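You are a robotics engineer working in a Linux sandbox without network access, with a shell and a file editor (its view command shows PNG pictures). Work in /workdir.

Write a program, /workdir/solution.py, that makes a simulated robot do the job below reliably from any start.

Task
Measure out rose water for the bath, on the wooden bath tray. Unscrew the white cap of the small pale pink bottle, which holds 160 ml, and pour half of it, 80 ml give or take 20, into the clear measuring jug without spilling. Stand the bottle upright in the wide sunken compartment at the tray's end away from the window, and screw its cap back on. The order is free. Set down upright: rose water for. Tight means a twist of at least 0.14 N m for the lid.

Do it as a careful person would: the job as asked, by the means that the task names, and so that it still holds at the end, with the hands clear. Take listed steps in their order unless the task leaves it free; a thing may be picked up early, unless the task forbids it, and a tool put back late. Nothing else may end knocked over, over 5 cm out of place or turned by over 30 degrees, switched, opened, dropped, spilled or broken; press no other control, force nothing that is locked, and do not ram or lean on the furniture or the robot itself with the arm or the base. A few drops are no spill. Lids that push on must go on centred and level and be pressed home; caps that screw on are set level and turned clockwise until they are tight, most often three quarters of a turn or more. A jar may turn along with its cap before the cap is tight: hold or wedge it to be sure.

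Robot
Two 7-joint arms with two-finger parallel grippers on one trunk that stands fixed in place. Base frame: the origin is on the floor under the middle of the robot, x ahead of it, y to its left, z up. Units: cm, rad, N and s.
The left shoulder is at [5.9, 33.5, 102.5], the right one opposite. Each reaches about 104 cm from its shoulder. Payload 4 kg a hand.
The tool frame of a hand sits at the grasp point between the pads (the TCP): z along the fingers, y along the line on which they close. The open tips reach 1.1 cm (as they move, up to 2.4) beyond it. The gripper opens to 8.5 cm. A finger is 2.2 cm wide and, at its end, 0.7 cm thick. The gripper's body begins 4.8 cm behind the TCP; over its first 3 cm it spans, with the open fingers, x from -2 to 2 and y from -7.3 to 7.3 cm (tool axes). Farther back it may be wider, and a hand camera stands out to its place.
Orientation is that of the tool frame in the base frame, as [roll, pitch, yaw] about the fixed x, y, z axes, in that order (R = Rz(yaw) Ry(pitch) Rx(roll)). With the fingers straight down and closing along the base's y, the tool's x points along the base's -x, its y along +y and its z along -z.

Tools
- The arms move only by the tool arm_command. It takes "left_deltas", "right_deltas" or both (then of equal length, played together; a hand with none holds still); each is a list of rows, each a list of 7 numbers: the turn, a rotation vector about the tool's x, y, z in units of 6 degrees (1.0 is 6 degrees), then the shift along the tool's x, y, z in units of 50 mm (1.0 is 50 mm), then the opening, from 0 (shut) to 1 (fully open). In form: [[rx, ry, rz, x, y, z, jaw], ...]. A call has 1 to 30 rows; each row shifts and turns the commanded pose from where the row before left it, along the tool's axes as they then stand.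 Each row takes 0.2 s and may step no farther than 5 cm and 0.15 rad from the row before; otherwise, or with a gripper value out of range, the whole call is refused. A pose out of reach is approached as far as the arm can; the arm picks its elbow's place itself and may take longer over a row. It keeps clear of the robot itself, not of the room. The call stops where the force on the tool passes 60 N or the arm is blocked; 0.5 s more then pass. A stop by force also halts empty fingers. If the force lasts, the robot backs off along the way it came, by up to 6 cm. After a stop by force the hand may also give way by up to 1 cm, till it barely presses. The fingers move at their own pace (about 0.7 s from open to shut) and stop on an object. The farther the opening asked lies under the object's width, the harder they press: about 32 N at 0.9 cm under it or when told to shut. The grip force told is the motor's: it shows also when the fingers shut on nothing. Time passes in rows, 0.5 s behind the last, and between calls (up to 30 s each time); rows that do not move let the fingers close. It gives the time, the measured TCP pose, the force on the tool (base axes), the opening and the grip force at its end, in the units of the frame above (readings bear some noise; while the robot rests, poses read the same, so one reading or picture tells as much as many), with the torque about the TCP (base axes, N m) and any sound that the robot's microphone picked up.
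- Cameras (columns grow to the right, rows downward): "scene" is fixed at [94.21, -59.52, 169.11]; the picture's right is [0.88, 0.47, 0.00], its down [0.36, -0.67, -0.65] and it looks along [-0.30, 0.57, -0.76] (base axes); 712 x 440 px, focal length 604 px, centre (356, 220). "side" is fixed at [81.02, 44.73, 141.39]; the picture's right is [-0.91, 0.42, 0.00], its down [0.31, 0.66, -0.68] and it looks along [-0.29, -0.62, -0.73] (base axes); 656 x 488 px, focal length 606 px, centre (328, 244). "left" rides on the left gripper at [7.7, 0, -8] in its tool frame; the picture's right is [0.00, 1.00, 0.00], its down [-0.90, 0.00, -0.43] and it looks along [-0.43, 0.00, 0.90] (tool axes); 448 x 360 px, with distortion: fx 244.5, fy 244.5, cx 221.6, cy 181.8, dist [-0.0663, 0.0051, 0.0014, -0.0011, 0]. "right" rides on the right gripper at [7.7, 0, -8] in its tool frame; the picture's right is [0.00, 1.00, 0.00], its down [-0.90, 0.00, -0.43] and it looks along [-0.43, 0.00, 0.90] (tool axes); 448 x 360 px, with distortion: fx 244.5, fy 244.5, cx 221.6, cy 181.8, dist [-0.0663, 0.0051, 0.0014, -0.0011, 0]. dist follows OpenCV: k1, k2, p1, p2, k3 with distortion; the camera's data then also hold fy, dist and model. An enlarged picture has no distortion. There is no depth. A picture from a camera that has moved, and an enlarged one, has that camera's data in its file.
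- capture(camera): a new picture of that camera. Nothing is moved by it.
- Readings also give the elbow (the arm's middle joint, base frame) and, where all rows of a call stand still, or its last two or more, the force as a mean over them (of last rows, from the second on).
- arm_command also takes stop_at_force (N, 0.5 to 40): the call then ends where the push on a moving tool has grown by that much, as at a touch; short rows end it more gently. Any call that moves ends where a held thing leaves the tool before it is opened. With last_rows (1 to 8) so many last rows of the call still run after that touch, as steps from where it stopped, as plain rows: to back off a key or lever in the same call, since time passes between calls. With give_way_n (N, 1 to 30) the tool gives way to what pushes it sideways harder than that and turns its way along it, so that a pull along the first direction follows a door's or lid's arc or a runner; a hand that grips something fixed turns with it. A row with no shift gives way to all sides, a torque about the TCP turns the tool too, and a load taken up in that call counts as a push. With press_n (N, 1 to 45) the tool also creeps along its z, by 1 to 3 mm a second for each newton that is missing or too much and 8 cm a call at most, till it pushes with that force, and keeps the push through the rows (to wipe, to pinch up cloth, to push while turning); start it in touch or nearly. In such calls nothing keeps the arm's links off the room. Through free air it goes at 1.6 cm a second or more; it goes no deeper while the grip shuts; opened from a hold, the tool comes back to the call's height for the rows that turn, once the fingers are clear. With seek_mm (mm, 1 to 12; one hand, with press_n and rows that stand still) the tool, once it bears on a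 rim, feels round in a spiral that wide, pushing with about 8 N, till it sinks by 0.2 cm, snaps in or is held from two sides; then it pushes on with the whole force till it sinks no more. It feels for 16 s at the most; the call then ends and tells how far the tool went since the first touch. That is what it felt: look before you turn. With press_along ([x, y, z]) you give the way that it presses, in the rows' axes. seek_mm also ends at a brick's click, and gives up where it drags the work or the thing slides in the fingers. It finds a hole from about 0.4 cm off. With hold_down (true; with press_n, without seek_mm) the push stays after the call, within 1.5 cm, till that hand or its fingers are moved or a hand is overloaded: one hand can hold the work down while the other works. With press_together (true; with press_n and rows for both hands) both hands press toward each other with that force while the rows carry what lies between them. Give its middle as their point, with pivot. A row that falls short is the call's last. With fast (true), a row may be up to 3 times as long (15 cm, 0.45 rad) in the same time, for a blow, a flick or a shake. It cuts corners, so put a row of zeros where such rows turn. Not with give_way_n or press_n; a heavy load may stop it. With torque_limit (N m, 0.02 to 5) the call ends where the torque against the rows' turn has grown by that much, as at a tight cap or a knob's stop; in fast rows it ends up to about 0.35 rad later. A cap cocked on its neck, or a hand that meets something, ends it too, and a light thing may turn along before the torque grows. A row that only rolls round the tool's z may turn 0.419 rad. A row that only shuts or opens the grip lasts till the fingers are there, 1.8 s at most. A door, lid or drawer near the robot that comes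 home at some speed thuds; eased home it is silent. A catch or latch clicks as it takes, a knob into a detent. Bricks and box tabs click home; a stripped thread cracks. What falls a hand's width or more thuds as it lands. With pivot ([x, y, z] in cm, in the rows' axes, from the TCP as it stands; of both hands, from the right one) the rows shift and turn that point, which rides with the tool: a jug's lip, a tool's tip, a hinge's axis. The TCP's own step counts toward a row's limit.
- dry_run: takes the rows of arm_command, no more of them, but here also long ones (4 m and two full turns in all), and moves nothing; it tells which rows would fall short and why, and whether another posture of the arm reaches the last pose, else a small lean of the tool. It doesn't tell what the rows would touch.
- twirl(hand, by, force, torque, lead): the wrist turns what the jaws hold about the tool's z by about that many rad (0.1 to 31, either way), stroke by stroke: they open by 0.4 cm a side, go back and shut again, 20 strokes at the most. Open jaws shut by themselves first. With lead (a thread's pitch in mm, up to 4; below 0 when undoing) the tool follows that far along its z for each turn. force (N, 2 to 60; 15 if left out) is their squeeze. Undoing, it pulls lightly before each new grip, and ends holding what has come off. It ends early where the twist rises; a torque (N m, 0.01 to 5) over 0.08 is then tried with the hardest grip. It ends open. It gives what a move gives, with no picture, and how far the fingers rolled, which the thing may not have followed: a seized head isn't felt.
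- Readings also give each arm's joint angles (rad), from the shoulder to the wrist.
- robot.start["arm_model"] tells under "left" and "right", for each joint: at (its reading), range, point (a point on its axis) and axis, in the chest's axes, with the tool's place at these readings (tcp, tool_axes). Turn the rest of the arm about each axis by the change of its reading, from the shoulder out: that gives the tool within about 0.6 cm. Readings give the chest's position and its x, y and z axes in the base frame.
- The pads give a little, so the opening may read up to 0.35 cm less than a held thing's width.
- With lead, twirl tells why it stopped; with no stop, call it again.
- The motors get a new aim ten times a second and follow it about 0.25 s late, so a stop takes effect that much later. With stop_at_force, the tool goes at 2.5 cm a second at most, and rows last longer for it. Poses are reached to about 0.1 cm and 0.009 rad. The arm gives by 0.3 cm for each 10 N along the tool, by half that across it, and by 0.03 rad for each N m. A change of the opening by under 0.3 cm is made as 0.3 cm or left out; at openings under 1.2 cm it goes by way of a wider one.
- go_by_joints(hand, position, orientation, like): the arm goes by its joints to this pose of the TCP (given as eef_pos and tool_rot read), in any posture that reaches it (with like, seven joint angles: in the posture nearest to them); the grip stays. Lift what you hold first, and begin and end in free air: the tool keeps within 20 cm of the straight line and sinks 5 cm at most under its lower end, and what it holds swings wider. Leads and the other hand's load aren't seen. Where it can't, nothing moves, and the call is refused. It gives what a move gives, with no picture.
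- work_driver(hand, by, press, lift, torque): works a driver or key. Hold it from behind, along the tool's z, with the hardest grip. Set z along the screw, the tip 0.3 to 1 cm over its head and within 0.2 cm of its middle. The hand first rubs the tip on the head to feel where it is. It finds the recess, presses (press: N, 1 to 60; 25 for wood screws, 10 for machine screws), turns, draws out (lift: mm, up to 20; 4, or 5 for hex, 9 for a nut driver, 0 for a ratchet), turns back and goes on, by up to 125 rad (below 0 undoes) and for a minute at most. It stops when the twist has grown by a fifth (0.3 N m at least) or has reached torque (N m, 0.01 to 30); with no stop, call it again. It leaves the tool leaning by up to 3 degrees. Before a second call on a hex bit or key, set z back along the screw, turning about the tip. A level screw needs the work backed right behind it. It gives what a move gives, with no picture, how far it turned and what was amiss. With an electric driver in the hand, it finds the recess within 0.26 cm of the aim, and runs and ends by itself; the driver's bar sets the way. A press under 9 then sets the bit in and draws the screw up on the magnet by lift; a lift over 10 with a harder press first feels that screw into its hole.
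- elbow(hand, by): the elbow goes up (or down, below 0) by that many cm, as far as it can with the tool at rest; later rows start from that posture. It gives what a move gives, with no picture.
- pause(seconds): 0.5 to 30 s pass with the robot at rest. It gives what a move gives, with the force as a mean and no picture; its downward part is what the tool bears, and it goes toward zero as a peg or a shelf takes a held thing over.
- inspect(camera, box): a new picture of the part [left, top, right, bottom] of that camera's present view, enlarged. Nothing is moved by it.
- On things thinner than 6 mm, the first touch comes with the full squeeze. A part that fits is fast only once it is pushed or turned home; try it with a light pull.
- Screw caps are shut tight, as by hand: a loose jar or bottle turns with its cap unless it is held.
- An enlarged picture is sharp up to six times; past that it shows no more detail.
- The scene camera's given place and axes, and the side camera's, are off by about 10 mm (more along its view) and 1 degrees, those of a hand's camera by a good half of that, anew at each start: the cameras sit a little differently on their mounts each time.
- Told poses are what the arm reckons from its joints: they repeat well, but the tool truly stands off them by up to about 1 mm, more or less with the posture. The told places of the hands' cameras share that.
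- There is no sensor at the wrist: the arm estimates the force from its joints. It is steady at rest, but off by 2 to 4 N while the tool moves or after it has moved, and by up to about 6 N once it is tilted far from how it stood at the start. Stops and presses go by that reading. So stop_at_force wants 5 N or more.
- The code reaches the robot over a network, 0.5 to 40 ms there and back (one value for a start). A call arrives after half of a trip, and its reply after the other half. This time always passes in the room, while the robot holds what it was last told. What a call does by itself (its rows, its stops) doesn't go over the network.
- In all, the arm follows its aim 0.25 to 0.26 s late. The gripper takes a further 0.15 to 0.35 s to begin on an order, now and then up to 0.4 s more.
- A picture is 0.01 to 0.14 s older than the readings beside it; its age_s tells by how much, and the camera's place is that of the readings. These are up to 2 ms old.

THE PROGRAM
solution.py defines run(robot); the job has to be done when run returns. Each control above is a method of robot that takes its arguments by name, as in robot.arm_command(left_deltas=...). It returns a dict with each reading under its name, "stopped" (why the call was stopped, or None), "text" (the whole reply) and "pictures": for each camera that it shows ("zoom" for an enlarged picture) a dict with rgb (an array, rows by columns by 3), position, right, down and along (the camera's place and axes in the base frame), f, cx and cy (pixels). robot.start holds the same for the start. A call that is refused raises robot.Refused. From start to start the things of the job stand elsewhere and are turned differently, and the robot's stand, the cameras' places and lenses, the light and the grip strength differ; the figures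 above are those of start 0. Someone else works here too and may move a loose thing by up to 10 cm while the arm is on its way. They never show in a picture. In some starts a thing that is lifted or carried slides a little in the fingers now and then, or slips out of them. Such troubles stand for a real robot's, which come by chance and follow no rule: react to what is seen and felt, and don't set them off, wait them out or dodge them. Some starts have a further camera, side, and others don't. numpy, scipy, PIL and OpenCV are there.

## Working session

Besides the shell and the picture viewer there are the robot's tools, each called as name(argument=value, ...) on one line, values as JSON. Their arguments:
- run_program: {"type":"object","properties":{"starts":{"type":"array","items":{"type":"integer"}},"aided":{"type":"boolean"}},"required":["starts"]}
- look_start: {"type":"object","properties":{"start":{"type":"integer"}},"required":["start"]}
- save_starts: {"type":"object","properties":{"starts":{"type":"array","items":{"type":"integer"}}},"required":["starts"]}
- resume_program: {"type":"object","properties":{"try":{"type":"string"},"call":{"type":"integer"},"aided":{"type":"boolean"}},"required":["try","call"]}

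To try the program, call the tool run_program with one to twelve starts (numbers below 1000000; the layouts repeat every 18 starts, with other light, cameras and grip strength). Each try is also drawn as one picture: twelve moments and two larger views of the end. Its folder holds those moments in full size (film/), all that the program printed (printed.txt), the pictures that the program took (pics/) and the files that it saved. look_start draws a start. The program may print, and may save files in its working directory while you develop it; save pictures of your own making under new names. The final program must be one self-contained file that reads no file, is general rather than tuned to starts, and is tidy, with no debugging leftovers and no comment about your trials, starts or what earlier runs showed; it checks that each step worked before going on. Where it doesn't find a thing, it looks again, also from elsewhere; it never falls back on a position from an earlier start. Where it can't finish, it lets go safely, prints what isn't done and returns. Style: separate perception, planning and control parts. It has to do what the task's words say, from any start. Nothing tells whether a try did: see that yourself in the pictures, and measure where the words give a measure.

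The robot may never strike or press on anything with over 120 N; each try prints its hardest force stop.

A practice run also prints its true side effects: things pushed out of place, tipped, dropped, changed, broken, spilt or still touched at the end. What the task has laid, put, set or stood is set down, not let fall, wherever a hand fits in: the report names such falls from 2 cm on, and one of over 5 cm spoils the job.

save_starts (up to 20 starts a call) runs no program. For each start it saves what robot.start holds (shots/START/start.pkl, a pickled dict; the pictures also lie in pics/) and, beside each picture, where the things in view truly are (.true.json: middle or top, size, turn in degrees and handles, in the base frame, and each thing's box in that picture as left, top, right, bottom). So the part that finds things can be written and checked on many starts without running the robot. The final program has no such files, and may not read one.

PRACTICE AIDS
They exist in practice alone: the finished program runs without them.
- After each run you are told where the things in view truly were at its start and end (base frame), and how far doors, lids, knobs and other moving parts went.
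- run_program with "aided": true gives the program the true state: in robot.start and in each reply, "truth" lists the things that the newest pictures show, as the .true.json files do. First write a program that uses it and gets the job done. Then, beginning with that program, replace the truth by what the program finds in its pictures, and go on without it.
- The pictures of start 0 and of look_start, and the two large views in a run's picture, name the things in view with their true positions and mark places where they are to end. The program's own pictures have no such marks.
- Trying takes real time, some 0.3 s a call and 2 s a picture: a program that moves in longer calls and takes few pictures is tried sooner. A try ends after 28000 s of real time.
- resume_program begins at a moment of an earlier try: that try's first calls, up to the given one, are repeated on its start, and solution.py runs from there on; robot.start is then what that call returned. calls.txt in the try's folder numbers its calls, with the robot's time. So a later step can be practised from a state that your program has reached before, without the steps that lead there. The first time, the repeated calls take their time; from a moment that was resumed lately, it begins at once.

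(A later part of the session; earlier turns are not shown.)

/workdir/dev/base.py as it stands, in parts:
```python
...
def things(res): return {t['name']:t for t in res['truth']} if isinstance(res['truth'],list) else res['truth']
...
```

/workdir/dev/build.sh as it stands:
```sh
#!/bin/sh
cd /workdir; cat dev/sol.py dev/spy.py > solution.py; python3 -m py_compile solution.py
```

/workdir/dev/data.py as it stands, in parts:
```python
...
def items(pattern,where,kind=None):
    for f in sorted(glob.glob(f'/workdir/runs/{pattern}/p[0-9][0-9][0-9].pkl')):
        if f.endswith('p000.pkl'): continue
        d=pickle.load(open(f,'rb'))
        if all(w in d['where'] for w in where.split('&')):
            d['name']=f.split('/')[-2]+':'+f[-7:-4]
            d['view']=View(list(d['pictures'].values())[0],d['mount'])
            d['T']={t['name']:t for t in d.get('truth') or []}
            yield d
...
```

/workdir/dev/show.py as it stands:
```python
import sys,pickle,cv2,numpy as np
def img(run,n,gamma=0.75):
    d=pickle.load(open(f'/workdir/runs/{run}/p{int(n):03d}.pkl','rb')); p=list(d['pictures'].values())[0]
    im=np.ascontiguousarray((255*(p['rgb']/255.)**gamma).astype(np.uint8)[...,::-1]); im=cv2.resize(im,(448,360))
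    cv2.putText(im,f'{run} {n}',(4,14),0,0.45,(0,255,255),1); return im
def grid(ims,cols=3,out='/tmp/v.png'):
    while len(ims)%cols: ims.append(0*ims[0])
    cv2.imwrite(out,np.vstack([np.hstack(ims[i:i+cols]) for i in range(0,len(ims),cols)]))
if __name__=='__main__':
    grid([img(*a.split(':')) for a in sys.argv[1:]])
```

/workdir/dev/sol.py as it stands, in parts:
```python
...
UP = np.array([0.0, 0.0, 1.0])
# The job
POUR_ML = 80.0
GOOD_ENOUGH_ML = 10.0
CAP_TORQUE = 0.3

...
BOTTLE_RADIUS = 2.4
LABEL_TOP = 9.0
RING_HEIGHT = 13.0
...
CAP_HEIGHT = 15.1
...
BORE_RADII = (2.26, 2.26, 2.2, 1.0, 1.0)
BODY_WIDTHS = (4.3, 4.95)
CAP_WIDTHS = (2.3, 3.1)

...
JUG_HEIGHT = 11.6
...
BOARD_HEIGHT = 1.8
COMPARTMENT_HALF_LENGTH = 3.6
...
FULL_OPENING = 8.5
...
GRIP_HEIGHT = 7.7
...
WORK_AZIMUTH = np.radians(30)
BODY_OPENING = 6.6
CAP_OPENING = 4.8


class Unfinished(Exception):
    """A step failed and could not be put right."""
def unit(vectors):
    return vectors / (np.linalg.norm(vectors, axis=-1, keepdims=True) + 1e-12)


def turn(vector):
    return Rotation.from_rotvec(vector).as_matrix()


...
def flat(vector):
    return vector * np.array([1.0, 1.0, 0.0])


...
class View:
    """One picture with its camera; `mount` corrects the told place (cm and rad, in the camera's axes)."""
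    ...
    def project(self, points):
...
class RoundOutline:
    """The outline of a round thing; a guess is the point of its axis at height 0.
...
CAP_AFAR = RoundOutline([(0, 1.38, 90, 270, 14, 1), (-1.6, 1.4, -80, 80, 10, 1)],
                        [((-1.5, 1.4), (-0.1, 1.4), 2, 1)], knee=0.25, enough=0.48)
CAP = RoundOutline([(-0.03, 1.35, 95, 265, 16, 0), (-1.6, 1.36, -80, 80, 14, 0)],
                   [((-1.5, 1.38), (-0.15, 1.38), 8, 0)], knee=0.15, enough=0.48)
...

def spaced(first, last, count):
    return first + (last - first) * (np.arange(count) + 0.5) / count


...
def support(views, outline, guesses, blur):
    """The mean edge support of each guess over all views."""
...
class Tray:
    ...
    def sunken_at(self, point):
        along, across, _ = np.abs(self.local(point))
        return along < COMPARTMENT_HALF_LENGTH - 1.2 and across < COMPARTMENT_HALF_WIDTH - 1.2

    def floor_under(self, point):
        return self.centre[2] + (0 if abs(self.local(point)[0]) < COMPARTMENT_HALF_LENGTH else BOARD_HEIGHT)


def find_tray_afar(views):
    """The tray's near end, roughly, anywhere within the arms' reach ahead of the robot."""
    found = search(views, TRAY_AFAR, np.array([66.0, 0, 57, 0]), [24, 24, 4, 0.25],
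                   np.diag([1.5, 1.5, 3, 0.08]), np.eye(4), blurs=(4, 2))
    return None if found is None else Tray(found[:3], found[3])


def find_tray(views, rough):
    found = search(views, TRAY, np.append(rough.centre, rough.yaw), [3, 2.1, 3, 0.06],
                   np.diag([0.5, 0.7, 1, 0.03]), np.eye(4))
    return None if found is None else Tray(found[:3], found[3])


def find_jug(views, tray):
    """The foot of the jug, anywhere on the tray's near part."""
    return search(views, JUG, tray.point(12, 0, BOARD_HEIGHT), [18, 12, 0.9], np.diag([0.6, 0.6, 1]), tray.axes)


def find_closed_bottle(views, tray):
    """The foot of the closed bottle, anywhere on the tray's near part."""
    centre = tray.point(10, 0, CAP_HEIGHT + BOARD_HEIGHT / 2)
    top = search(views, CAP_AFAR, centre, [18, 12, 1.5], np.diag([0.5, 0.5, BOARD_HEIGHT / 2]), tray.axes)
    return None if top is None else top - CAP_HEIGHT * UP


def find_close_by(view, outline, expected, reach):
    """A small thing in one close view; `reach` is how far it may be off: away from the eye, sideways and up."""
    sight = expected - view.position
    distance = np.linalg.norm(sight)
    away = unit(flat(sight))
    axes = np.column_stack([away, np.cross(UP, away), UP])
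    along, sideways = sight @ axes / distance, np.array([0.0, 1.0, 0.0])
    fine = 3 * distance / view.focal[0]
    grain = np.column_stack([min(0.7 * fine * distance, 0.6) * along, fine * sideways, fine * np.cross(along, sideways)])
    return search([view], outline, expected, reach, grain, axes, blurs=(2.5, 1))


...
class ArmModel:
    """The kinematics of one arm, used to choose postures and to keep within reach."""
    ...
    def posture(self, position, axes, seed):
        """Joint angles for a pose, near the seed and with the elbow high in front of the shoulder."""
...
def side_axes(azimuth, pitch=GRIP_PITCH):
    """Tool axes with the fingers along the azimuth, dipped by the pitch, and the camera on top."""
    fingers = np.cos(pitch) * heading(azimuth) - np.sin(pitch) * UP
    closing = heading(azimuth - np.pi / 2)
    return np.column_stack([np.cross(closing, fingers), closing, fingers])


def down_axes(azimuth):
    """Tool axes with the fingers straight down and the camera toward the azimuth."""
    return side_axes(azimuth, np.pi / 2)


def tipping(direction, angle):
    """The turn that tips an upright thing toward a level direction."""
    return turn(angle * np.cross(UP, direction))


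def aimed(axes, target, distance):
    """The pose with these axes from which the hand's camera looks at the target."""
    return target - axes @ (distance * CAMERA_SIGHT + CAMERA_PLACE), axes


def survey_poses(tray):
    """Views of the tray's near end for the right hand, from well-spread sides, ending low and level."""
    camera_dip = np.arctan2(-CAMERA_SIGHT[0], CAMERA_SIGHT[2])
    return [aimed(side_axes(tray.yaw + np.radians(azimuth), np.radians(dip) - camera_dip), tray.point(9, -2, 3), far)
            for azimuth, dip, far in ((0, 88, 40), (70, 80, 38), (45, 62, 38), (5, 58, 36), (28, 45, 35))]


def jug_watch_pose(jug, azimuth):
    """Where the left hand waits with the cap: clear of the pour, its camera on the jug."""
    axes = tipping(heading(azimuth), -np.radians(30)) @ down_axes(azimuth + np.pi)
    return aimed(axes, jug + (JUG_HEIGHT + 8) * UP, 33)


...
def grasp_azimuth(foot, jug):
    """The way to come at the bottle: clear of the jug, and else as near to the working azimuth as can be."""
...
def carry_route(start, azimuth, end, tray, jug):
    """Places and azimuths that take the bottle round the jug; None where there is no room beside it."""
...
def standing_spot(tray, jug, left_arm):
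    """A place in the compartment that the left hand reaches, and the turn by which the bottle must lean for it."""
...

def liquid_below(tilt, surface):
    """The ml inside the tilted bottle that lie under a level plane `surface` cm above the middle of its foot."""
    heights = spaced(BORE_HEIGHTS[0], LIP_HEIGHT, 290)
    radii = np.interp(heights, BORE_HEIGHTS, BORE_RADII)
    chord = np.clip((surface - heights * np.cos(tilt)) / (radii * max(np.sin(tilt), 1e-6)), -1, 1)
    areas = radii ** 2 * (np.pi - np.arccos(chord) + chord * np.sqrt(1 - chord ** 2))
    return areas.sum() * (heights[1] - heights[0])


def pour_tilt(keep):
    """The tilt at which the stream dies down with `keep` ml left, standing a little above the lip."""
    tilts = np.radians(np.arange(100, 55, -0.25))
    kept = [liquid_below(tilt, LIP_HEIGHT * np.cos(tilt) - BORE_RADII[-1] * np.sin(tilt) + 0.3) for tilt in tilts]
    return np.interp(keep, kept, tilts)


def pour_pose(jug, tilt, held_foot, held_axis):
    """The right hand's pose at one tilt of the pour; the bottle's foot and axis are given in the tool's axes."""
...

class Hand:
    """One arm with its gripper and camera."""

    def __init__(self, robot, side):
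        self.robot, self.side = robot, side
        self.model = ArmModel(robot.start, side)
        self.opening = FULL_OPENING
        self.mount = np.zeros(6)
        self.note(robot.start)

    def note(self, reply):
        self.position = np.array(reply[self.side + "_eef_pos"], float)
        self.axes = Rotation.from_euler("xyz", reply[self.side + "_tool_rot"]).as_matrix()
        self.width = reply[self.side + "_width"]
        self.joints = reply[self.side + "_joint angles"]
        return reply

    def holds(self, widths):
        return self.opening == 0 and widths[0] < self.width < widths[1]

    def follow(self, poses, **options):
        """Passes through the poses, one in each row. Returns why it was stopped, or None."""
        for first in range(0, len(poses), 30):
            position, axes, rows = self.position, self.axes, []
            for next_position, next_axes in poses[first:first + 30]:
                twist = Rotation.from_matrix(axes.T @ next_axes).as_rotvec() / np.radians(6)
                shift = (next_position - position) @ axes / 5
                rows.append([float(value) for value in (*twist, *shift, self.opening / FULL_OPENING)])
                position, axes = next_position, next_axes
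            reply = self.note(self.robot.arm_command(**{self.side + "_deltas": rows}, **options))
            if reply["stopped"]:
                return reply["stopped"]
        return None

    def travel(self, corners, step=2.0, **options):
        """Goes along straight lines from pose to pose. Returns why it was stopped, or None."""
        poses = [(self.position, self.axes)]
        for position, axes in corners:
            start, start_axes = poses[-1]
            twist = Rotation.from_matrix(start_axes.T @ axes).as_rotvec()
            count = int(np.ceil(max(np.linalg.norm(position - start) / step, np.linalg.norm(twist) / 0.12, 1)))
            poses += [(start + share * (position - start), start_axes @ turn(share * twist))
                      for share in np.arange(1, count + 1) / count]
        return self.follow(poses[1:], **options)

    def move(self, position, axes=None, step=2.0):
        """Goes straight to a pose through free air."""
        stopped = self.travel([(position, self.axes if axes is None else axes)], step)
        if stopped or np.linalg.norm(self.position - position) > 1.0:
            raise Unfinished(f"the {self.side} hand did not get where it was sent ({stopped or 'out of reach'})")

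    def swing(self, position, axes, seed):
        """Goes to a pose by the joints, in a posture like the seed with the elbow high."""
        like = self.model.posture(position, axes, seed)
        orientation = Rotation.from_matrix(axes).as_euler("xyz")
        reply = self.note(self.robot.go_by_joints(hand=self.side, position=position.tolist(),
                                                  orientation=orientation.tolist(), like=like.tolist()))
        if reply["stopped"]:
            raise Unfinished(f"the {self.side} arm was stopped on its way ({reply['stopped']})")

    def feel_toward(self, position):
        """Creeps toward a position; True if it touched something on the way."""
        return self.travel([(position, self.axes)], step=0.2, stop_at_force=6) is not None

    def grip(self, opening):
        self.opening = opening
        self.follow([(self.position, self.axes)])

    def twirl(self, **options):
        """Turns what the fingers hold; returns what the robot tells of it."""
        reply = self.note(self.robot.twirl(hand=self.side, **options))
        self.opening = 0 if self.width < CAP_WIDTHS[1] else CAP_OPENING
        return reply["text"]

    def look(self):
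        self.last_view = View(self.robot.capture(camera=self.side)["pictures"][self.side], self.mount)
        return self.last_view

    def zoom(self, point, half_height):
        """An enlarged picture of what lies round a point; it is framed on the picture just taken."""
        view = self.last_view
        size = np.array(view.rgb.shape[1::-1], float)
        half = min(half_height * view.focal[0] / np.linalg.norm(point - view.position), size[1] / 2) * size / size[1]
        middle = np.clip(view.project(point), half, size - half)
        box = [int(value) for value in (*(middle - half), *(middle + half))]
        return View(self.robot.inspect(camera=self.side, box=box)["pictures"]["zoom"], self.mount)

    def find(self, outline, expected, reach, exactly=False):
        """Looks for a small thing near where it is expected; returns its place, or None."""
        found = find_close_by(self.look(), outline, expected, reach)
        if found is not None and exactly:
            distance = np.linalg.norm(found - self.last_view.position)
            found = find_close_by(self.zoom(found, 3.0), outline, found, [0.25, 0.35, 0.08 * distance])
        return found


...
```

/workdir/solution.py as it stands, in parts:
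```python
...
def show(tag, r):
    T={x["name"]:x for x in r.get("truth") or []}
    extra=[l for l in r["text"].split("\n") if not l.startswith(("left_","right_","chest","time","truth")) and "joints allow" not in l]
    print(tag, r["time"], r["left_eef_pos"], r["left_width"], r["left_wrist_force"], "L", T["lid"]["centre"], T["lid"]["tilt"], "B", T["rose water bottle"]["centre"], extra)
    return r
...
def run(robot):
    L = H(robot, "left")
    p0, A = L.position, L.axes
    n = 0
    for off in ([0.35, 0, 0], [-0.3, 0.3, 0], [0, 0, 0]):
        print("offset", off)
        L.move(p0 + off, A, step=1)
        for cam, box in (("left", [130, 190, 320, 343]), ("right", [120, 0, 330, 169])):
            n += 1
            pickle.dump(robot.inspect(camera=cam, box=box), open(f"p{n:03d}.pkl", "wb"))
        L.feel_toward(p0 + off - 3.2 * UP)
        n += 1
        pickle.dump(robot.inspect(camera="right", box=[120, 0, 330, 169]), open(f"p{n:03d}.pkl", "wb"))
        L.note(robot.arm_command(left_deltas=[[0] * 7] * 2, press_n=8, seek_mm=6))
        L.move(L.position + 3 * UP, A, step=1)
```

resume_program(try="011_start1", call=84, aided=true)

```text
start 1: the program ran to its end; ended at 203 s after 22 calls; force stops 0; side effects: rose water is still touched; rose water/cap is still touched; picture: runs/012_start1/film.png
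truly, at the start (base frame, cm): rose water bottle middle [82.4, -3.0, 66.2], turned -166.0 degrees; measuring jug middle [86.2, 6.0, 64.6], turned 0.0 degrees; bath tray's end compartment top [73.0, 1.0, 57.0], turned -90.0 degrees; lid middle [82.4, -3.0, 73.1], turned -166.0 degrees
truly, at the end (base frame, cm): rose water bottle middle [72.5, 5.9, 64.4], turned 166.0 degrees; measuring jug middle [86.2, 6.0, 64.6], turned 0.0 degrees; bath tray's end compartment top [73.0, 1.0, 57.0], turned -90.0 degrees; lid middle [73.3, 5.8, 74.4], turned 100.0 degrees; strawberry middle [97.4, -2.4, 60.3], turned 70.0 degrees; bunch of grapes middle [98.8, 1.7, 60.9], turned -80.0 degrees; snack plate middle [99.8, -1.2, 59.8], turned -90.0 degrees; cheese slice middle [99.5, -6.1, 60.2], turned -83.0 degrees; cheese slice middle [99.5, -6.3, 60.6], turned -78.0 degrees; strawberry middle [102.0, -1.4, 60.3], turned -78.0 degrees; chocolate bar middle [105.5, -2.3, 60.4], turned -101.0 degrees; bath tray middle [104.4, 1.0, 58.0], turned -90.0 degrees; crumpled wrapper middle [107.8, 8.6, 59.9], turned -80.0 degrees; crumpled tissue middle [110.4, 4.1, 60.4], turned -20.0 degrees; crumpled tissue middle [112.8, 8.8, 60.4], turned -60.0 degrees; orange slice middle [114.6, 2.5, 73.3], turned -97.0 degrees
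truly, parts that move: wire book rest turns from 0 (shut) to 35 (open) degrees: -0 at the start, -0 to -0 on the way, -0 at the end
 148.3 [72.36, 5.87, 75.54] 2.72 [0.2, 0.2, 2.5] L [72.3, 5.8, 74.3] 0 B [72.5, 5.8, 64.4] []
offset [0.35, 0, 0]
 149.0 [72.68, 5.78, 75.55] 2.72 [-0.8, 0.0, 1.5] L [72.7, 5.7, 74.3] 0 B [72.5, 5.8, 64.4] []
 152.1 [72.8, 5.85, 73.83] 2.72 [-1.2, 0.0, 3.6] L [72.8, 5.8, 72.6] 0 B [72.5, 5.8, 64.4] ["stopped in row 13 (left hand): the force on the tool changed by as much as was asked; the commanded pose now lies on the row's line, as far along as the tool got"]
 162.0 [72.41, 6.02, 72.9] 2.72 [-0.7, -1.2, 2.8] L [72.4, 6.0, 71.7] 0 B [72.4, 6.0, 64.4] ['the left tool went since the first touch: [-0.41, 0.15, -0.95]', 'stopped in row 2 (left hand): it sank and bears again, or is held from two sides; the commanded pose is now the measured one']
 163.2 [72.41, 6.05, 75.96] 2.72 [-0.5, -0.8, 0.4] L [72.4, 6.0, 74.7] 0 B [72.4, 6.0, 64.4] []
offset [-0.3, 0.3, 0]
 163.9 [72.02, 6.19, 75.42] 2.72 [-0.2, -1.0, 1.9] L [72.0, 6.2, 74.2] 0 B [72.4, 6.0, 64.4] []
 166.9 [72.14, 6.12, 73.84] 2.72 [0.5, -0.2, 2.9] L [72.1, 6.1, 72.6] 0 B [72.4, 6.0, 64.4] ["stopped in row 13 (left hand): the force on the tool changed by as much as was asked; the commanded pose now lies on the row's line, as far along as the tool got"]
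 179.0 [72.49, 5.83, 72.9] 2.72 [-0.4, 0.8, 2.5] L [72.5, 5.8, 71.7] 1 B [72.4, 5.9, 64.4] ['the left tool went since the first touch: [0.33, -0.27, -0.93]', 'stopped in row 2 (left hand): it sank and bears again, or is held from two sides; the commanded pose is now the measured one']
 180.1 [72.51, 5.88, 75.87] 2.72 [-1.0, -0.6, 1.2] L [72.5, 5.8, 74.7] 0 B [72.4, 5.9, 64.4] []
offset [0, 0, 0]
 180.9 [72.38, 5.85, 75.66] 2.72 [0.1, 0.2, 0.4] L [72.4, 5.8, 74.4] 0 B [72.4, 5.9, 64.4] []
 183.8 [72.4, 5.85, 73.85] 2.72 [-0.1, -0.3, 2.5] L [72.4, 5.8, 72.6] 0 B [72.4, 5.9, 64.4] ["stopped in row 12 (left hand): the force on the tool changed by as much as was asked; the commanded pose now lies on the row's line, as far along as the tool got"]
 201.5 [72.92, 5.73, 72.91] 2.72 [-6.0, 1.8, 10.0] L [72.9, 5.7, 71.7] 1 B [72.8, 5.7, 64.4] ['the left tool went since the first touch: [0.55, -0.17, 0.02]']
 202.6 [73.27, 5.85, 75.64] 2.72 [0.3, 0.0, 0.8] L [73.3, 5.8, 74.4] 0 B [72.5, 5.9, 64.4] []
```

```bash
cd /workdir && python3 dev/show.py 012_start1:1 012_start1:2 012_start1:3 012_start1:7 012_start1:8 012_start1:9
```

```text
(no output)
```

View /tmp/v.png

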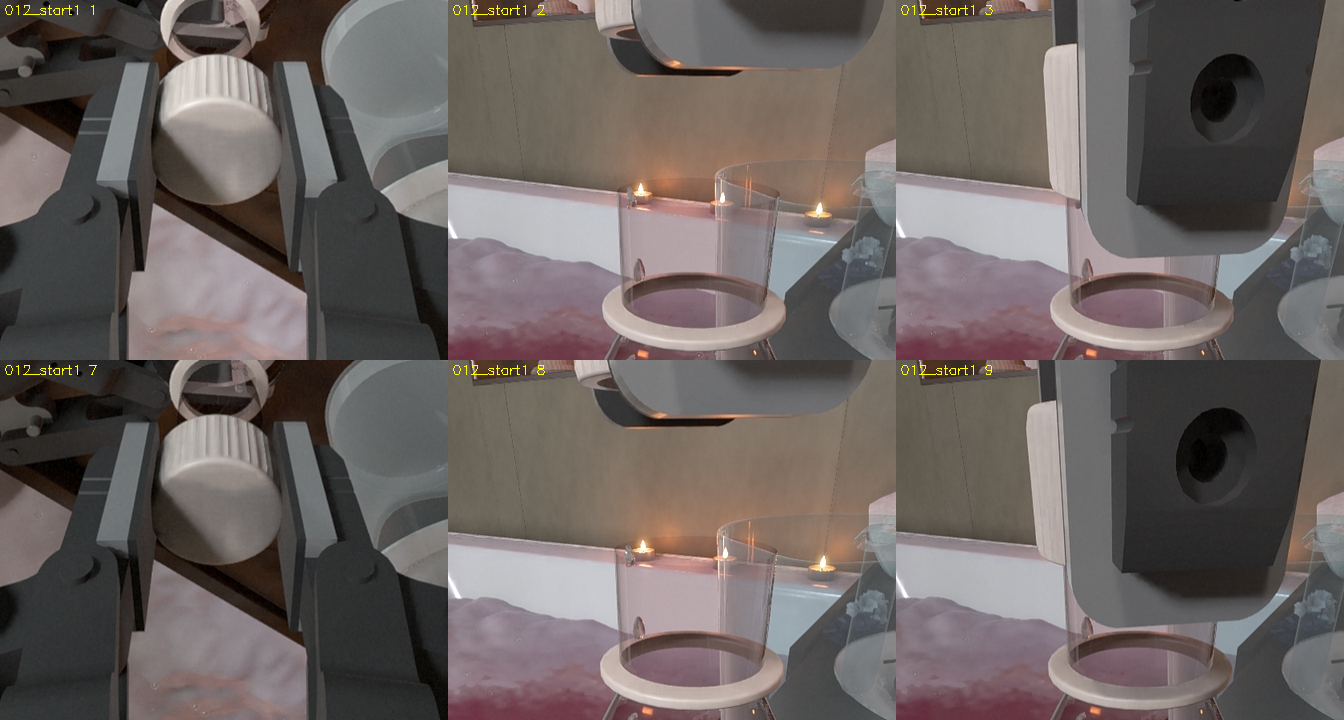

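```bash
cd /workdir && cp dev/sol.py dev/sol_v1.py && python3 - <<'E'
src = open('dev/sol.py').read()
head = src[:src.index("class Hand:")]

old = head[head.index("CAP = RoundOutline("):head.index("def spaced(")]
head = head.replace(old, '''RING_AFAR = RoundOutline([(0, 1.39, 0, 360, 24, 1), (0.1, 1.1, -90, 90, 10, -1)], [], knee=0.2, enough=0.4)
CAP = RoundOutline([(-0.03, 1.35, 95, 265, 16, 0), (-1.6, 1.36, -80, 80, 14, 1)],
                   [((-1.5, 1.38), (-0.15, 1.38), 8, 0)], knee=0.15, enough=0.45)
RING = RoundOutline([(-0.1, 1.39, -85, 85, 20, 1), (0.05, 1.39, 85, 125, 4, 1), (0.05, 1.39, -125, -85, 4, 1),
                     (0.1, 1.13, -75, 75, 12, -1)],
                    [((0.3, 1.1), (1.7, 1.1), 4, 0), ((-2.5, 2.3), (-0.5, 1.22), 6, 0)], knee=0.12, enough=0.4)


''')
old = head[head.index("def find_closed_bottle("):head.index("def find_close_by(")]
head = head.replace(old, '''def find_bottle(views, tray, closed):
    """The foot of the standing bottle, anywhere on the tray's near part, going by its cap or its neck ring."""
    outline, height = (CAP_AFAR, CAP_HEIGHT) if closed else (RING_AFAR, RING_HEIGHT)
    centre = tray.point(10, 0, height + BOARD_HEIGHT / 2)
    found = search(views, outline, centre, [18, 12, 1.5], np.diag([0.5, 0.5, BOARD_HEIGHT / 2]), tray.axes)
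    return None if found is None else found - height * UP


''')
head = head.replace('''    def floor_under(self, point):
        return self.centre[2] + (0 if abs(self.local(point)[0]) < COMPARTMENT_HALF_LENGTH else BOARD_HEIGHT)
''', '''    def ground_under(self, point):
        along, across, _ = self.local(point)
        return self.point(along, across, 0 if abs(along) < COMPARTMENT_HALF_LENGTH else BOARD_HEIGHT)
''')
head = head.replace('''POUR_ML = 80.0
GOOD_ENOUGH_ML = 10.0
''', '''FULL_ML = 160.0
POUR_ML = 80.0
ALLOWED_ML = 20.0
''')
head = head.replace('''BODY_WIDTHS = (4.3, 4.95)
''', '''THREAD_LEAD_MM = 3.0
BODY_WIDTHS = (4.3, 4.95)
''')
head = head.replace('''def liquid_below(''', '''def free_place(tray, things):
    """A place on the tray's near end that is far from the things."""
    places = [tray.ground_under(tray.point(along, across)) for along in (0, 7) for across in (-6.5, 0, 6.5)]
    return max(places, key=lambda place: min(np.linalg.norm(place - thing) for thing in things))


def liquid_below(''')

body = '''class Hand:
    """One arm with its gripper and camera."""

    def __init__(self, robot, side):
        self.robot, self.side = robot, side
        self.model = ArmModel(robot.start, side)
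        self.opening = FULL_OPENING
        self.mount = np.zeros(6)
        self.note(robot.start)
        self.start_pose = self.position, self.axes

    def note(self, reply):
        self.position = np.array(reply[self.side + "_eef_pos"], float)
        self.axes = Rotation.from_euler("xyz", reply[self.side + "_tool_rot"]).as_matrix()
        self.width = reply[self.side + "_width"]
        self.joints = reply[self.side + "_joint angles"]
        return reply

    def local(self, point):
        return (point - self.position) @ self.axes

    def world(self, point):
        return self.position + self.axes @ point

    def holds(self, widths):
        return self.opening == 0 and widths[0] < self.width < widths[1]

    def follow(self, poses, **options):
        """Passes through the poses, one in each row. Returns why it was stopped, or None."""
        for first in range(0, len(poses), 30):
            position, axes, rows = self.position, self.axes, []
            for next_position, next_axes in poses[first:first + 30]:
                twist = Rotation.from_matrix(axes.T @ next_axes).as_rotvec() / np.radians(6)
                shift = (next_position - position) @ axes / 5
                rows.append([float(value) for value in (*twist, *shift, self.opening / FULL_OPENING)])
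                position, axes = next_position, next_axes
            reply = self.note(self.robot.arm_command(**{self.side + "_deltas": rows}, **options))
            if reply["stopped"]:
                return reply["stopped"]
        return None

    def travel(self, corners, step=2.0, **options):
        """Goes along straight lines from pose to pose. Returns why it was stopped, or None."""
        poses = [(self.position, self.axes)]
        for position, axes in corners:
            start, start_axes = poses[-1]
            twist = Rotation.from_matrix(start_axes.T @ axes).as_rotvec()
            count = int(np.ceil(max(np.linalg.norm(position - start) / step, np.linalg.norm(twist) / 0.12, 1)))
            poses += [(start + share * (position - start), start_axes @ turn(share * twist))
                      for share in np.arange(1, count + 1) / count]
        return self.follow(poses[1:], **options)

    def shift(self, vector, step=2.0):
        """Goes by a vector, or as far as it can. Returns why it was stopped, or None."""
        return self.travel([(self.position + vector, self.axes)], step)

    def move(self, position, axes=None, step=2.0):
        """Goes straight to a pose through free air."""
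        stopped = self.travel([(position, self.axes if axes is None else axes)], step)
        if stopped or np.linalg.norm(self.position - position) > 1.0:
            raise Unfinished(f"the {self.side} hand did not get where it was sent ({stopped or 'out of reach'})")

    def swing(self, position, axes, seed):
        """Goes to a pose by the joints, in a posture like the seed with the elbow high."""
        like = self.model.posture(position, axes, seed)
        orientation = Rotation.from_matrix(axes).as_euler("xyz")
        reply = self.note(self.robot.go_by_joints(hand=self.side, position=position.tolist(),
                                                  orientation=orientation.tolist(), like=like.tolist()))
        if reply["stopped"]:
            raise Unfinished(f"the {self.side} arm was stopped on its way ({reply['stopped']})")

    def feel_toward(self, position):
        """Creeps toward a position till it touches something."""
        self.travel([(position, self.axes)], step=0.2, stop_at_force=6)

    def stay(self, rows, **options):
        return self.follow([(self.position, self.axes)] * rows, **options)

    def grip(self, opening):
        self.opening = opening
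        self.stay(1)

    def twirl(self, **options):
        """Turns what the fingers hold; returns what the robot tells of it."""
        reply = self.note(self.robot.twirl(hand=self.side, **options))
        self.opening = 0 if self.width < CAP_WIDTHS[1] else CAP_OPENING
        return reply["text"]

    def look(self):
        return View(self.robot.capture(camera=self.side)["pictures"][self.side], self.mount)

    def zoom(self, point, half_height):
        """An enlarged picture of what lies round a point; the hand's first picture serves to frame it."""
        first = View(self.robot.start["pictures"][self.side], self.mount)
        point = self.start_pose[0] + self.start_pose[1] @ self.local(point)
        size = np.array(first.rgb.shape[1::-1], float)
        half = min(half_height * first.focal[0] / np.linalg.norm(point - first.position) / size[1], 0.5) * size
        middle = np.clip(first.project(point), half, size - half)
        box = [int(value) for value in (*(middle - half), *(middle + half))]
        return View(self.robot.inspect(camera=self.side, box=box)["pictures"]["zoom"], self.mount)

    def find(self, outline, expected, reach):
        """Looks for a small thing near where it is expected; returns its place, or None."""
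        return find_close_by(self.zoom(expected, max(reach[1:]) + 2.8), outline, expected, reach)


class Scene:
    """Where the tray and the jug are, as the right hand's camera finds them."""

    def __init__(self, hand):
        self.hand = hand
        self.tray = self.jug = None
        self.jug_rechecked = False

    def survey(self):
        """Finds the tray and the jug, calibrating the camera on the way; returns the bottle's foot."""
        pictures = self.hand.robot.start["pictures"]
        first = View(pictures["right"])
        rough = find_tray_afar([first, View(pictures["left"])]) or self.look_round_for_tray()
        for _ in range(3):
            views = self.look_from_all_sides(rough)
            self.hand.mount = calibrate_mount([first] + views)
            self.tray = find_tray(views[:4], rough)
            if self.tray:
                return self.find_things(True, views)
            rough = find_tray_afar(views[:4]) or self.look_round_for_tray()
        raise Unfinished("the tray's end compartment was not found")

    def swing(self, position, axes):
        self.hand.swing(position, axes, [0.2, 1.0, -0.1, 1.5, 0.0, -0.9 - 1.2 * axes[2, 2], 0.1])

    def look_round_for_tray(self):
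        for across in (-10, 5, -22):
            self.swing(*aimed(side_axes(0, np.radians(60)), np.array([68.0, across, 58]), 50))
            rough = find_tray_afar([self.hand.look()])
            if rough:
                return rough
        raise Unfinished("the bath tray was not found")

    def look_from_all_sides(self, tray):
        views = []
        for pose in survey_poses(tray):
            self.swing(*pose)
            views.append(self.hand.look())
        return views

    def find_things(self, closed, views=None):
        """Finds the jug and returns the bottle's foot; what isn't in these views is looked for in new ones."""
        for _ in range(3):
            if views is None:
                self.hand.move(*survey_poses(self.tray)[-1])
                views = self.look_from_all_sides(self.tray)
            jug, foot = find_jug(views[:4], self.tray), find_bottle(views[:3], self.tray, closed)
            if jug is not None and foot is not None:
                self.jug_rechecked = self.jug is not None and np.linalg.norm(jug - self.jug) < 0.8
                self.jug = jug
                return foot
            views = None
        raise Unfinished(f"the {'jug' if jug is None else 'bottle'} was not found standing on the tray")

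    def jug_in_doubt(self, hand):
        """True if a glance doesn't show the jug in its place, unless a survey has just borne that place out."""
        if self.jug_rechecked:
            self.jug_rechecked = False
            return False
        found = find_jug([hand.look()], self.tray)
        return found is None or np.linalg.norm(flat(found - self.jug)) > 2.2


class Bottle:
    """The bottle, as the right hand finds, holds and moves it."""

    def __init__(self, hand, scene):
        self.hand, self.scene = hand, scene
        self.closed = True
        self.foot = None
        self.held_foot = self.held_axis = None
        self.lean = np.eye(3)

    @property
    def held(self):
        return self.hand.holds(BODY_WIDTHS)

    def point(self, height):
        """A point on the axis of the held bottle."""
        return self.hand.world(self.held_foot + height * self.held_axis)

    def sight(self, foot, reach):
        """Looks for the cap or the neck ring of a bottle that is expected at `foot`; True if it is seen."""
        outline, height = (CAP, CAP_HEIGHT) if self.closed else (RING, RING_HEIGHT)
        found = self.hand.find(replace(outline, lean=self.lean), foot + height * self.lean[:, 2], reach)
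        self.foot = foot if found is None else found - height * self.lean[:, 2]
        return found is not None

    def sight_standing(self, reach, tolerance):
        """Looks for the bottle on the tray; True if it stands within the tolerance of where it was."""
        expected = self.scene.tray.ground_under(self.foot)
        return self.sight(expected, [reach, reach, 0.6]) and np.linalg.norm(self.foot - expected) < tolerance

    def sight_held(self):
        """Looks how the bottle sits in the fingers; False if it is gone, unseen or has slid far."""
        self.foot = self.point(0)
        if not self.held or not self.sight(self.foot, [1.4, 0.4, 2.5]):
            return False
        self.held_foot = self.hand.local(self.foot)
        return np.linalg.norm(self.point(GRIP_HEIGHT) - self.hand.position) < 1.2

    def read_level(self, highest):
        """How high the liquid stands in the upright bottle; None if that can't be seen."""
        for half_height in (5.0, 7.0):
            level = find_level(self.hand.zoom(self.foot + 8 * UP, half_height), self.foot, highest)
            if level is not None:
                return level
        return None

    def take(self):
        """Closes the hand round the standing bottle; if things aren't as expected, they are surveyed anew."""
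        for _ in range(4):
            if self.approach() and self.close():
                return
            self.find_anew()
        raise Unfinished("the bottle could not be gripped")

    def find_anew(self):
        self.let_go()
        self.foot = self.scene.find_things(self.closed)

    def approach(self):
        """Brings the open fingers round the bottle, looking for it again at each stage of the way in."""
        axes = side_axes(grasp_azimuth(self.foot, self.scene.jug))
        self.hand.opening = BODY_OPENING
        for short, reach, tolerance in ((STANDOFF, 4.5, 3.0), (6, 3.0, 1.5), (0, 1.5, 1.2)):
            self.hand.move(self.foot + GRIP_HEIGHT * UP - short * axes[:, 2], axes)
            if not self.sight_standing(reach, tolerance) or short == STANDOFF and self.scene.jug_in_doubt(self.hand):
                return False
        return True

    def close(self):
        """Shuts the fingers on the bottle that stands between them, and notes how it sits."""
        self.hand.move(self.foot + GRIP_HEIGHT * UP, step=1.0)
        self.hand.grip(0)
        if not self.held or not self.sight_standing(0.8, 1.0):
            return False
        self.held_foot, self.held_axis = self.hand.local(self.foot), UP @ self.hand.axes
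        return True

    def let_go(self):
        """Opens the fingers and draws the hand back from the bottle."""
        self.hand.grip(BODY_OPENING)
        fingers = unit(flat(self.hand.axes[:, 2]))
        self.hand.shift(-max(STANDOFF - (self.foot - self.hand.position) @ fingers, 0) * fingers)

    def bring(self, foot, step=2.0):
        """Moves the held bottle's foot to a place; True if it is still in the fingers."""
        if self.held:
            self.hand.shift(foot - self.point(0), step)
            self.foot = self.point(0)
        return self.held

    def lift_to(self, height):
        return self.bring(flat(self.point(0)) + height * UP, step=1.0)

    def lower(self, place):
        """Lowers the held bottle onto a place of the tray till it bears; False if it stands on nothing there."""
        if self.foot[2] > place[2] + 4.5:
            self.bring(flat(place) + self.foot[2] * UP)
            self.bring(place + 4 * UP, step=1.2)
            self.sight_held()
        if self.bring(flat(place) + self.foot[2] * UP, step=1.0):
            self.hand.feel_toward(self.hand.position + place - 0.6 * UP - self.point(0))
        self.sight_held()
        return self.foot[2] < place[2] + 0.9

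    def set_down(self, place):
        """Stands the bottle at a place, lets it settle upright and grips it afresh, also if it has slipped out."""
        for _ in range(3):
            if not self.held or self.lower(place) or not self.held:
                break
            self.lift_to(self.foot[2] + 1)
            place = place - 0.7 * self.scene.tray.axes[:, 0] * np.sign(self.scene.tray.local(self.foot)[0])
        else:
            raise Unfinished("the bottle would not stand level on the tray")
        was_held = self.held
        self.hand.grip(BODY_OPENING)
        self.hand.stay(4)
        if not (was_held and self.sight_standing(1.5, 1.2) and self.close()):
            self.foot = self.scene.tray.ground_under(self.foot)
            self.let_go()
            self.take()

    def carry(self, spot):
        """Carries the standing bottle just above the tray, round the jug, to above a spot; True if it got there."""
        tray = self.scene.tray
        azimuth = np.arctan2(self.hand.axes[1, 2], self.hand.axes[0, 2])
        route = carry_route(self.foot, azimuth, spot, tray, self.scene.jug)
        height = tray.centre[2] + BOARD_HEIGHT + (2.0 if route else JUG_HEIGHT + 2.0)
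        self.lift_to(height)
        if not self.sight_held():
            return False
        self.lift_to(height)
        corners = []
        for place, way in route or [(spot, WORK_AZIMUTH)]:
            axes = turn((way - azimuth) * UP) @ self.hand.axes
            corners.append((flat(place) + height * UP - axes @ self.held_foot, axes))
        stopped = self.hand.travel(corners)
        self.sight_held()
        return self.held and not stopped

    def stand_at(self, spot):
        """Stands the bottle at a spot in the compartment, and keeps hold of it."""
        for _ in range(5):
            if self.scene.tray.sunken_at(self.foot) and np.linalg.norm(self.foot - spot) < 1.2:
                return
            self.set_down(spot if self.carry(spot) else self.scene.tray.ground_under(self.foot))
        raise Unfinished("the bottle could not be stood in the compartment")

    def tip(self, lean):
        """Tips the standing bottle from upright by a small turn, on the edge of its foot."""
        axes = lean @ side_axes(WORK_AZIMUTH, np.arctan2(-self.held_axis[2], self.held_axis[0]))
        foot = self.point(0) + BOTTLE_RADIUS * (np.linalg.norm(lean[:2, 2]) - np.linalg.norm(self.lean[:2, 2])) * UP
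        self.hand.move(foot - axes @ self.held_foot, axes)
        self.lean = lean

    def measure(self):
        """Where the foot of the held bottle is, as exactly as its cap or its neck ring shows it."""
        for reach in ([0.8, 0.5, 1.2], [1.5, 1.0, 2.0]):
            if self.sight(self.point(0), reach):
                return self.foot
        raise Unfinished(f"the bottle's {'cap' if self.closed else 'neck'} was not seen")


class Cap:
    """The cap, as the left hand takes it off the bottle, keeps it and puts it back."""

    def __init__(self, hand, bottle):
        self.hand, self.bottle = hand, bottle
        self.tight_height = None
        self.seat = self.seat_axes = self.in_fingers = self.joints = None

    @property
    def held(self):
        return self.hand.holds(CAP_WIDTHS)

    @property
    def axis(self):
        return self.bottle.lean[:, 2]

    @property
    def waypoint(self):
        """A point above and beside the bottle, by which the hand comes and goes."""
        return self.bottle.point(CAP_HEIGHT) + np.array([-7.0, 11.0, 16.0])

    def find_top(self):
        """The cap's top as the left hand finds it. Two views half a turn apart cancel its camera's error."""
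        top = self.bottle.measure() + CAP_HEIGHT * self.axis
        axes = self.bottle.lean @ down_axes(WORK_AZIMUTH + np.pi)
        self.hand.opening = CAP_OPENING + 1
        self.hand.move(top + 12 * self.axis - 3 * unit(flat(top - self.hand.model.shoulder)), axes, step=3.0)
        sightings = []
        for roll in (0, -np.pi / 2, -np.pi):
            self.hand.move(top + 4 * self.axis, axes @ turn(roll * UP))
            if roll != -np.pi / 2:
                view = self.hand.zoom(top, 4.0)
                found = find_close_by(view, replace(CAP, lean=self.bottle.lean), top, [1.6, 1.3, 1.5])
                if found is not None:
                    ray = found - view.position
                    sightings.append(view.position + ray * ((top - view.position) @ self.axis) / (ray @ self.axis))
        if len(sightings) == 2 and np.linalg.norm(np.mean(sightings, 0) - top) < 0.8:
            return np.mean(sightings, 0)
        return top

    def find_in_fingers(self):
        """The top of the held cap in the tool's axes, or None."""
        outline = replace(CAP, lean=self.hand.axes * [-1, 1, -1])
        found = self.hand.find(outline, self.hand.world(CAP_GRIP_DEPTH * UP), [1.4, 1.0, 1.8])
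        return None if found is None else self.hand.local(found)

    def unscrew(self):
        """Takes the cap off the held bottle, and notes where the hand stood as it came free."""
        closed_foot = self.bottle.measure()
        for _ in range(3):
            self.hand.move(self.find_top() + CAP_GRIP_DEPTH * self.axis, step=1.0)
            self.hand.grip(0)
            if self.held and self.twirl_off():
                free, self.seat_axes = self.hand.position, self.hand.axes
                self.in_fingers = self.find_in_fingers()
                self.hand.shift(5 * self.axis, step=1.0)
                if self.held:
                    self.bottle.closed = False
                    foot = self.bottle.measure()
                    self.seat, self.tight_height = free - foot, (closed_foot - foot) @ self.axis
                    self.hand.move(self.waypoint)
                    self.joints = self.hand.joints
                    return
            self.let_go()
        raise Unfinished("the cap would not come off")

    def twirl_off(self):
        return any("come off" in self.hand.twirl(by=-7.0, force=30, lead=-THREAD_LEAD_MM, torque=1.5) for _ in range(3))

    def let_go(self):
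        """Opens the fingers and rises off the cap."""
        self.hand.grip(CAP_OPENING)
        self.hand.shift(5 * self.axis, step=1.0)

    def screw_on(self):
        """Puts the cap back where it came free and turns it tight; one that sits too high is taken off again."""
        self.hand.swing(self.waypoint, self.seat_axes, self.joints)
        foot = self.bottle.measure()
        for _ in range(3):
            self.set_on_neck(foot + self.seat)
            tight = any("torque asked for" in self.hand.twirl(by=7.0, force=20, lead=THREAD_LEAD_MM, torque=CAP_TORQUE)
                        for _ in range(3))
            self.let_go()
            self.bottle.closed = True
            if tight and (self.bottle.measure() - foot) @ self.axis < self.tight_height + 0.2:
                self.hand.move(self.waypoint)
                return
            self.hand.move(foot + self.seat - 0.4 * self.axis, step=1.0)
            self.hand.grip(0)
            if not self.held or not self.twirl_off():
                break
            self.seat_axes, self.in_fingers = self.hand.axes, self.find_in_fingers()
            self.hand.shift(5 * self.axis, step=1.0)
            self.bottle.closed = False
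            foot = self.bottle.measure()
        raise Unfinished("the cap would not screw on tight")

    def set_on_neck(self, seat):
        """Lowers the cap onto the start of its thread, allowing for how it has slid in the fingers."""
        self.hand.move(seat + 5 * self.axis, self.seat_axes)
        if not self.held:
            raise Unfinished("the cap has slipped out of the left hand")
        now = self.find_in_fingers()
        slide = np.zeros(3) if now is None or self.in_fingers is None else self.seat_axes @ (now - self.in_fingers)
        goal = seat - slide if np.linalg.norm(slide) > 0.2 else seat
        self.hand.move(goal + 2.0 * self.axis, self.seat_axes, step=1.0)
        self.hand.feel_toward(goal - 1.0 * self.axis)
        for feeling_round in ({}, {"seek_mm": 6}, {"seek_mm": 10}):
            if (self.hand.position - goal) @ self.axis > 0:
                self.hand.stay(4, press_n=8, **feeling_round)
        if (self.hand.position - goal) @ self.axis > 0:
            raise Unfinished("the cap would not go onto the neck")
        settled = self.hand.position + seat - goal
        self.hand.grip(CAP_OPENING)
        self.hand.move(settled + ((seat - settled) @ self.axis - 0.5) * self.axis, step=1.0)

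    def lay_down(self):
        """Lays the cap on a free place of the tray; the fingers point away from the shoulder to reach it."""
        scene = self.bottle.scene
        place = free_place(scene.tray, [self.bottle.foot, scene.jug])
        axes = tipping(unit(flat(self.hand.model.shoulder - place)), np.radians(35)) @ self.hand.axes
        self.hand.travel([(flat(place) + self.hand.position[2] * UP, axes), (place + 5 * UP, axes)], stop_at_force=10)
        self.hand.feel_toward(place + UP)
        self.hand.grip(CAP_OPENING)
        self.hand.shift(20 * UP)


# ======================================================================================================
# The job
# ======================================================================================================


class Job:
    """The steps of the job in their order, and the list of those that aren't done."""

    POURING, STANDING, CLOSING = "pouring half of the rose water", "standing the bottle", "screwing the cap on tight"

    def __init__(self, robot):
        self.troubles = (Unfinished, robot.Refused)
        self.left, self.right = Hand(robot, "left"), Hand(robot, "right")
        self.scene = Scene(self.right)
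        self.bottle = Bottle(self.right, self.scene)
        self.cap = Cap(self.left, self.bottle)
        self.spot = self.lean = None
        self.undone = [self.POURING, self.STANDING]

    def do(self):
        self.attempt(self.work)
        self.attempt(self.release_bottle)
        self.attempt(self.release_cap)
        print("Not done: " + "; ".join(self.undone) if self.undone else "Done.")

    def attempt(self, step, *arguments):
        try:
            step(*arguments)
        except self.troubles as trouble:
            print("Trouble:", trouble)

    def work(self):
        self.bottle.foot = self.scene.survey()
        self.bottle.take()
        first_level = self.bottle.read_level(RING_HEIGHT - 1.2)
        self.spot, self.lean = standing_spot(self.scene.tray, self.scene.jug, self.left.model)
        self.bottle.stand_at(self.spot)
        self.undone.append(self.CLOSING)
        self.work_on_cap(self.cap.unscrew)
        self.attempt(self.measure_out, first_level)
        if not self.bottle.held:
            self.bottle.take()
        self.bottle.stand_at(self.spot)
        self.work_on_cap(self.cap.screw_on)
        self.undone.remove(self.CLOSING)

    def work_on_cap(self, step):
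        """Runs a step of the left hand with the bottle leaning toward it as far as its reach asks."""
        self.bottle.tip(self.lean)
        try:
            step()
        finally:
            self.bottle.tip(np.eye(3))

    def measure_out(self, first_level):
        """Pours till half is out, going by the level in the bottle after each pour."""
        keep = (FULL_ML if first_level is None else liquid_below(0, first_level)) - POUR_ML
        aim = keep
        for _ in range(6):
            if not self.pour(pour_tilt(aim)):
                continue
            level = self.bottle.read_level((first_level or LABEL_TOP + 1.5) + 0.3)
            if level is None:
                raise Unfinished("the level in the bottle could not be read after the pour")
            short = liquid_below(0, level) - keep
            if short < -ALLOWED_ML:
                raise Unfinished(f"{POUR_ML - short:.0f} ml went into the jug")
            if short < 0.6 * ALLOWED_ML:
                self.undone.remove(self.POURING)
                return
            aim -= min(short - 5, 12)
        raise Unfinished("the pours did not bring enough into the jug")

    def pour(self, tilt):
        """Carries the bottle to the jug, tips it and stands it back; False if it never came to the tipping."""
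        bottle, scene = self.bottle, self.scene
        self.left.swing(*jug_watch_pose(scene.jug, np.radians(-65)), [-0.1, 1.0, -0.5, 1.0, 0.5, 1.3, -2.3])
        lined_up = (bottle.lift_to(self.spot[2] + 3) and bottle.sight_held()
                    and bottle.lift_to(scene.jug[2] + JUG_HEIGHT + 2.5)
                    and not self.right.travel(self.pour_poses([0])) and bottle.sight_held())
        jug_lost = lined_up and scene.jug_in_doubt(self.left)
        if lined_up and not jug_lost:
            self.tip_out(tilt)
        if bottle.foot[2] > scene.jug[2] + JUG_HEIGHT and bottle.held:
            axes = side_axes(WORK_AZIMUTH, np.arctan2(-bottle.held_axis[2], bottle.held_axis[0]))
            above = flat(self.spot) + (scene.jug[2] + JUG_HEIGHT + 2.5) * UP
            self.right.travel([(above - axes @ bottle.held_foot, axes)])
        bottle.foot = bottle.point(0)
        bottle.set_down(self.spot)
        if jug_lost:
            bottle.find_anew()
            bottle.take()
        bottle.stand_at(self.spot)
        return lined_up and not jug_lost

    def pour_poses(self, tilts):
        return [pour_pose(self.scene.jug, tilt, self.bottle.held_foot, self.bottle.held_axis) for tilt in tilts]

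    def tip_out(self, tilt):
        """Tips the bottle over the jug, slowly once the stream is near, waits for it to die down and rights it."""
        steep = np.radians(60)
        tilts = np.append(np.linspace(0, steep, 16)[1:], np.linspace(steep, tilt, 16)[1:])
        if not self.right.follow(self.pour_poses(tilts)):
            self.right.follow(self.pour_poses([tilt] * 25))
        reached = np.arccos(np.clip(UP @ self.right.axes @ self.bottle.held_axis, -1, 1))
        self.right.travel(self.pour_poses(np.linspace(reached, 0, 25)[1:]))
        self.bottle.sight_held()

    def release_bottle(self):
        """Leaves the bottle standing, checks from a step back that it does, and lifts the hand clear."""
        bottle = self.bottle
        if bottle.foot is None:
            return
        ground = self.scene.tray.ground_under(bottle.foot)
        if bottle.held and bottle.foot[2] > ground[2] + 0.9:
            bottle.lower(ground if self.spot is None else self.spot)
        bottle.let_go()
        if bottle.sight_standing(3.0, 3.0) and self.scene.tray.sunken_at(bottle.foot):
            self.undone.remove(self.STANDING)
        self.right.shift(10 * UP)

    def release_cap(self):
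        if self.cap.held and not self.bottle.closed:
            self.cap.lay_down()
        elif self.left.opening == 0:
            self.cap.let_go()


def run(robot):
    Job(robot).do()
'''
head = head.replace("CAP_OPENING = 4.8\n", "CAP_OPENING = 4.8\nCAP_GRIP_DEPTH = 0.85\nSTANDOFF = 12.0\n")
open('dev/sol.py','w').write(head + body)
E
cat > dev/spy.py <<'E'


# ---------------------------------------------------------------- development harness (not part of the final file)
import builtins, pickle, time, traceback, sys
np.set_printoptions(precision=2, suppress=True, linewidth=220)
_log = open("log.txt", "w")
def dlog(*a):
    builtins.print(*a, file=_log); _log.flush()
def print(*a):
    dlog("PRINT", *a); builtins.print(*a)
def _truth(reply):
    t = reply.get("truth") or []
    T = {x["name"]: x for x in t}
    out = ""
    for key, name in (("B", "rose water bottle"), ("L", "lid"), ("J", "measuring jug")):
        if name in T: out += f" {key}{T[name]['centre']}t{T[name]['tilt']}y{T[name]['yaw']:.0f}"
    return out
def _where():
    return ">".join(f.name for f in traceback.extract_stack() if f.filename == __file__ or f.filename.endswith("solution.py") if not f.name.startswith(("_", "<")) and f.name not in ("run", "do", "call", "follow", "traced", "attempt", "work", "work_on_cap", "travel", "zoom", "find", "sight"))
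class Spy:
    def __init__(s, robot):
        s._r = robot; s.n = 0; s.start = robot.start; s.Refused = robot.Refused; s.pic = 0
    def __getattr__(s, name):
        f = getattr(s._r, name)
        def call(**k):
            s.n += 1
            try: r = f(**k)
            except Exception as e:
                dlog(s.n, _where(), name, "REFUSED", e); raise
            side = k.get("hand") or k.get("camera") or ("left" if "left_deltas" in k else "right")
            if name in ("capture", "inspect"):
                pickle.dump({**r, "where": _where(), "side": side, "mount": getattr(_job, side).mount if side in ("left", "right") else None, "foot": _job.bottle.foot, "closed": _job.bottle.closed, "lean": _job.bottle.lean, "tray": _job.scene.tray and (_job.scene.tray.centre, _job.scene.tray.yaw)}, open(f"p{s.n:03d}.pkl", "wb"))
                dlog(s.n, _where(), name, side, _truth(r))
            else:
                extra = [l for l in r["text"].split("\n") if not l.startswith(("left_", "right_", "chest", "time", "truth")) and "joints allow" not in l]
                dlog(s.n, f"t{r['time']}", _where(), side, r[side + "_eef_pos"], "w", r[side + "_width"], "F", r[side + "_wrist_force"], "q", np.round(r[side + "_joint angles"], 2), _truth(r), extra if extra else "")
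            return r
        return call
_search = search
def search(views, outline, centre, reach, grain, axes, blurs=(2, 1)):
    name = [k for k, v in globals().items() if isinstance(v, type(outline)) and getattr(v, "arcs", None) is getattr(outline, "arcs", None) and getattr(v, "edges", None) is getattr(outline, "edges", None)][0]
    t = time.process_time()
    place = _search(views, replace(outline, enough=-1), centre, reach, grain, axes, blurs)
    score = support(views, outline, place[None], blurs[-1])[0]
    dlog("    search", name, place, "off", place - centre, f"score {score:.2f}", "" if score >= outline.enough else "REJECTED", f"{time.process_time() - t:.1f}s")
    return place if score >= outline.enough else None
_calibrate = calibrate_mount
def calibrate_mount(views):
    m = _calibrate(views); dlog("    mount", m[:3], np.degrees(m[3:])); return m
_find_level = find_level
def find_level(*a):
    v = _find_level(*a); dlog("    level", v, v and f"{liquid_below(0, v):.0f} ml"); return v
_in_fingers = Cap.find_in_fingers
def _fif(self):
    v = _in_fingers(self); dlog("    in fingers", v); return v
Cap.find_in_fingers = _fif
_Job = Job
def Job(robot):
    global _job
    _job = _Job(robot); return _job
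_run = run
def run(robot):
    pickle.dump(robot.start, open("p000.pkl", "wb"))
    try: _run(Spy(robot))
    except Exception:
        dlog(traceback.format_exc()); raise
E
dev/build.sh && python3 -m pyflakes dev/sol.py 2>/dev/null; echo ok
```

```text
ok
```

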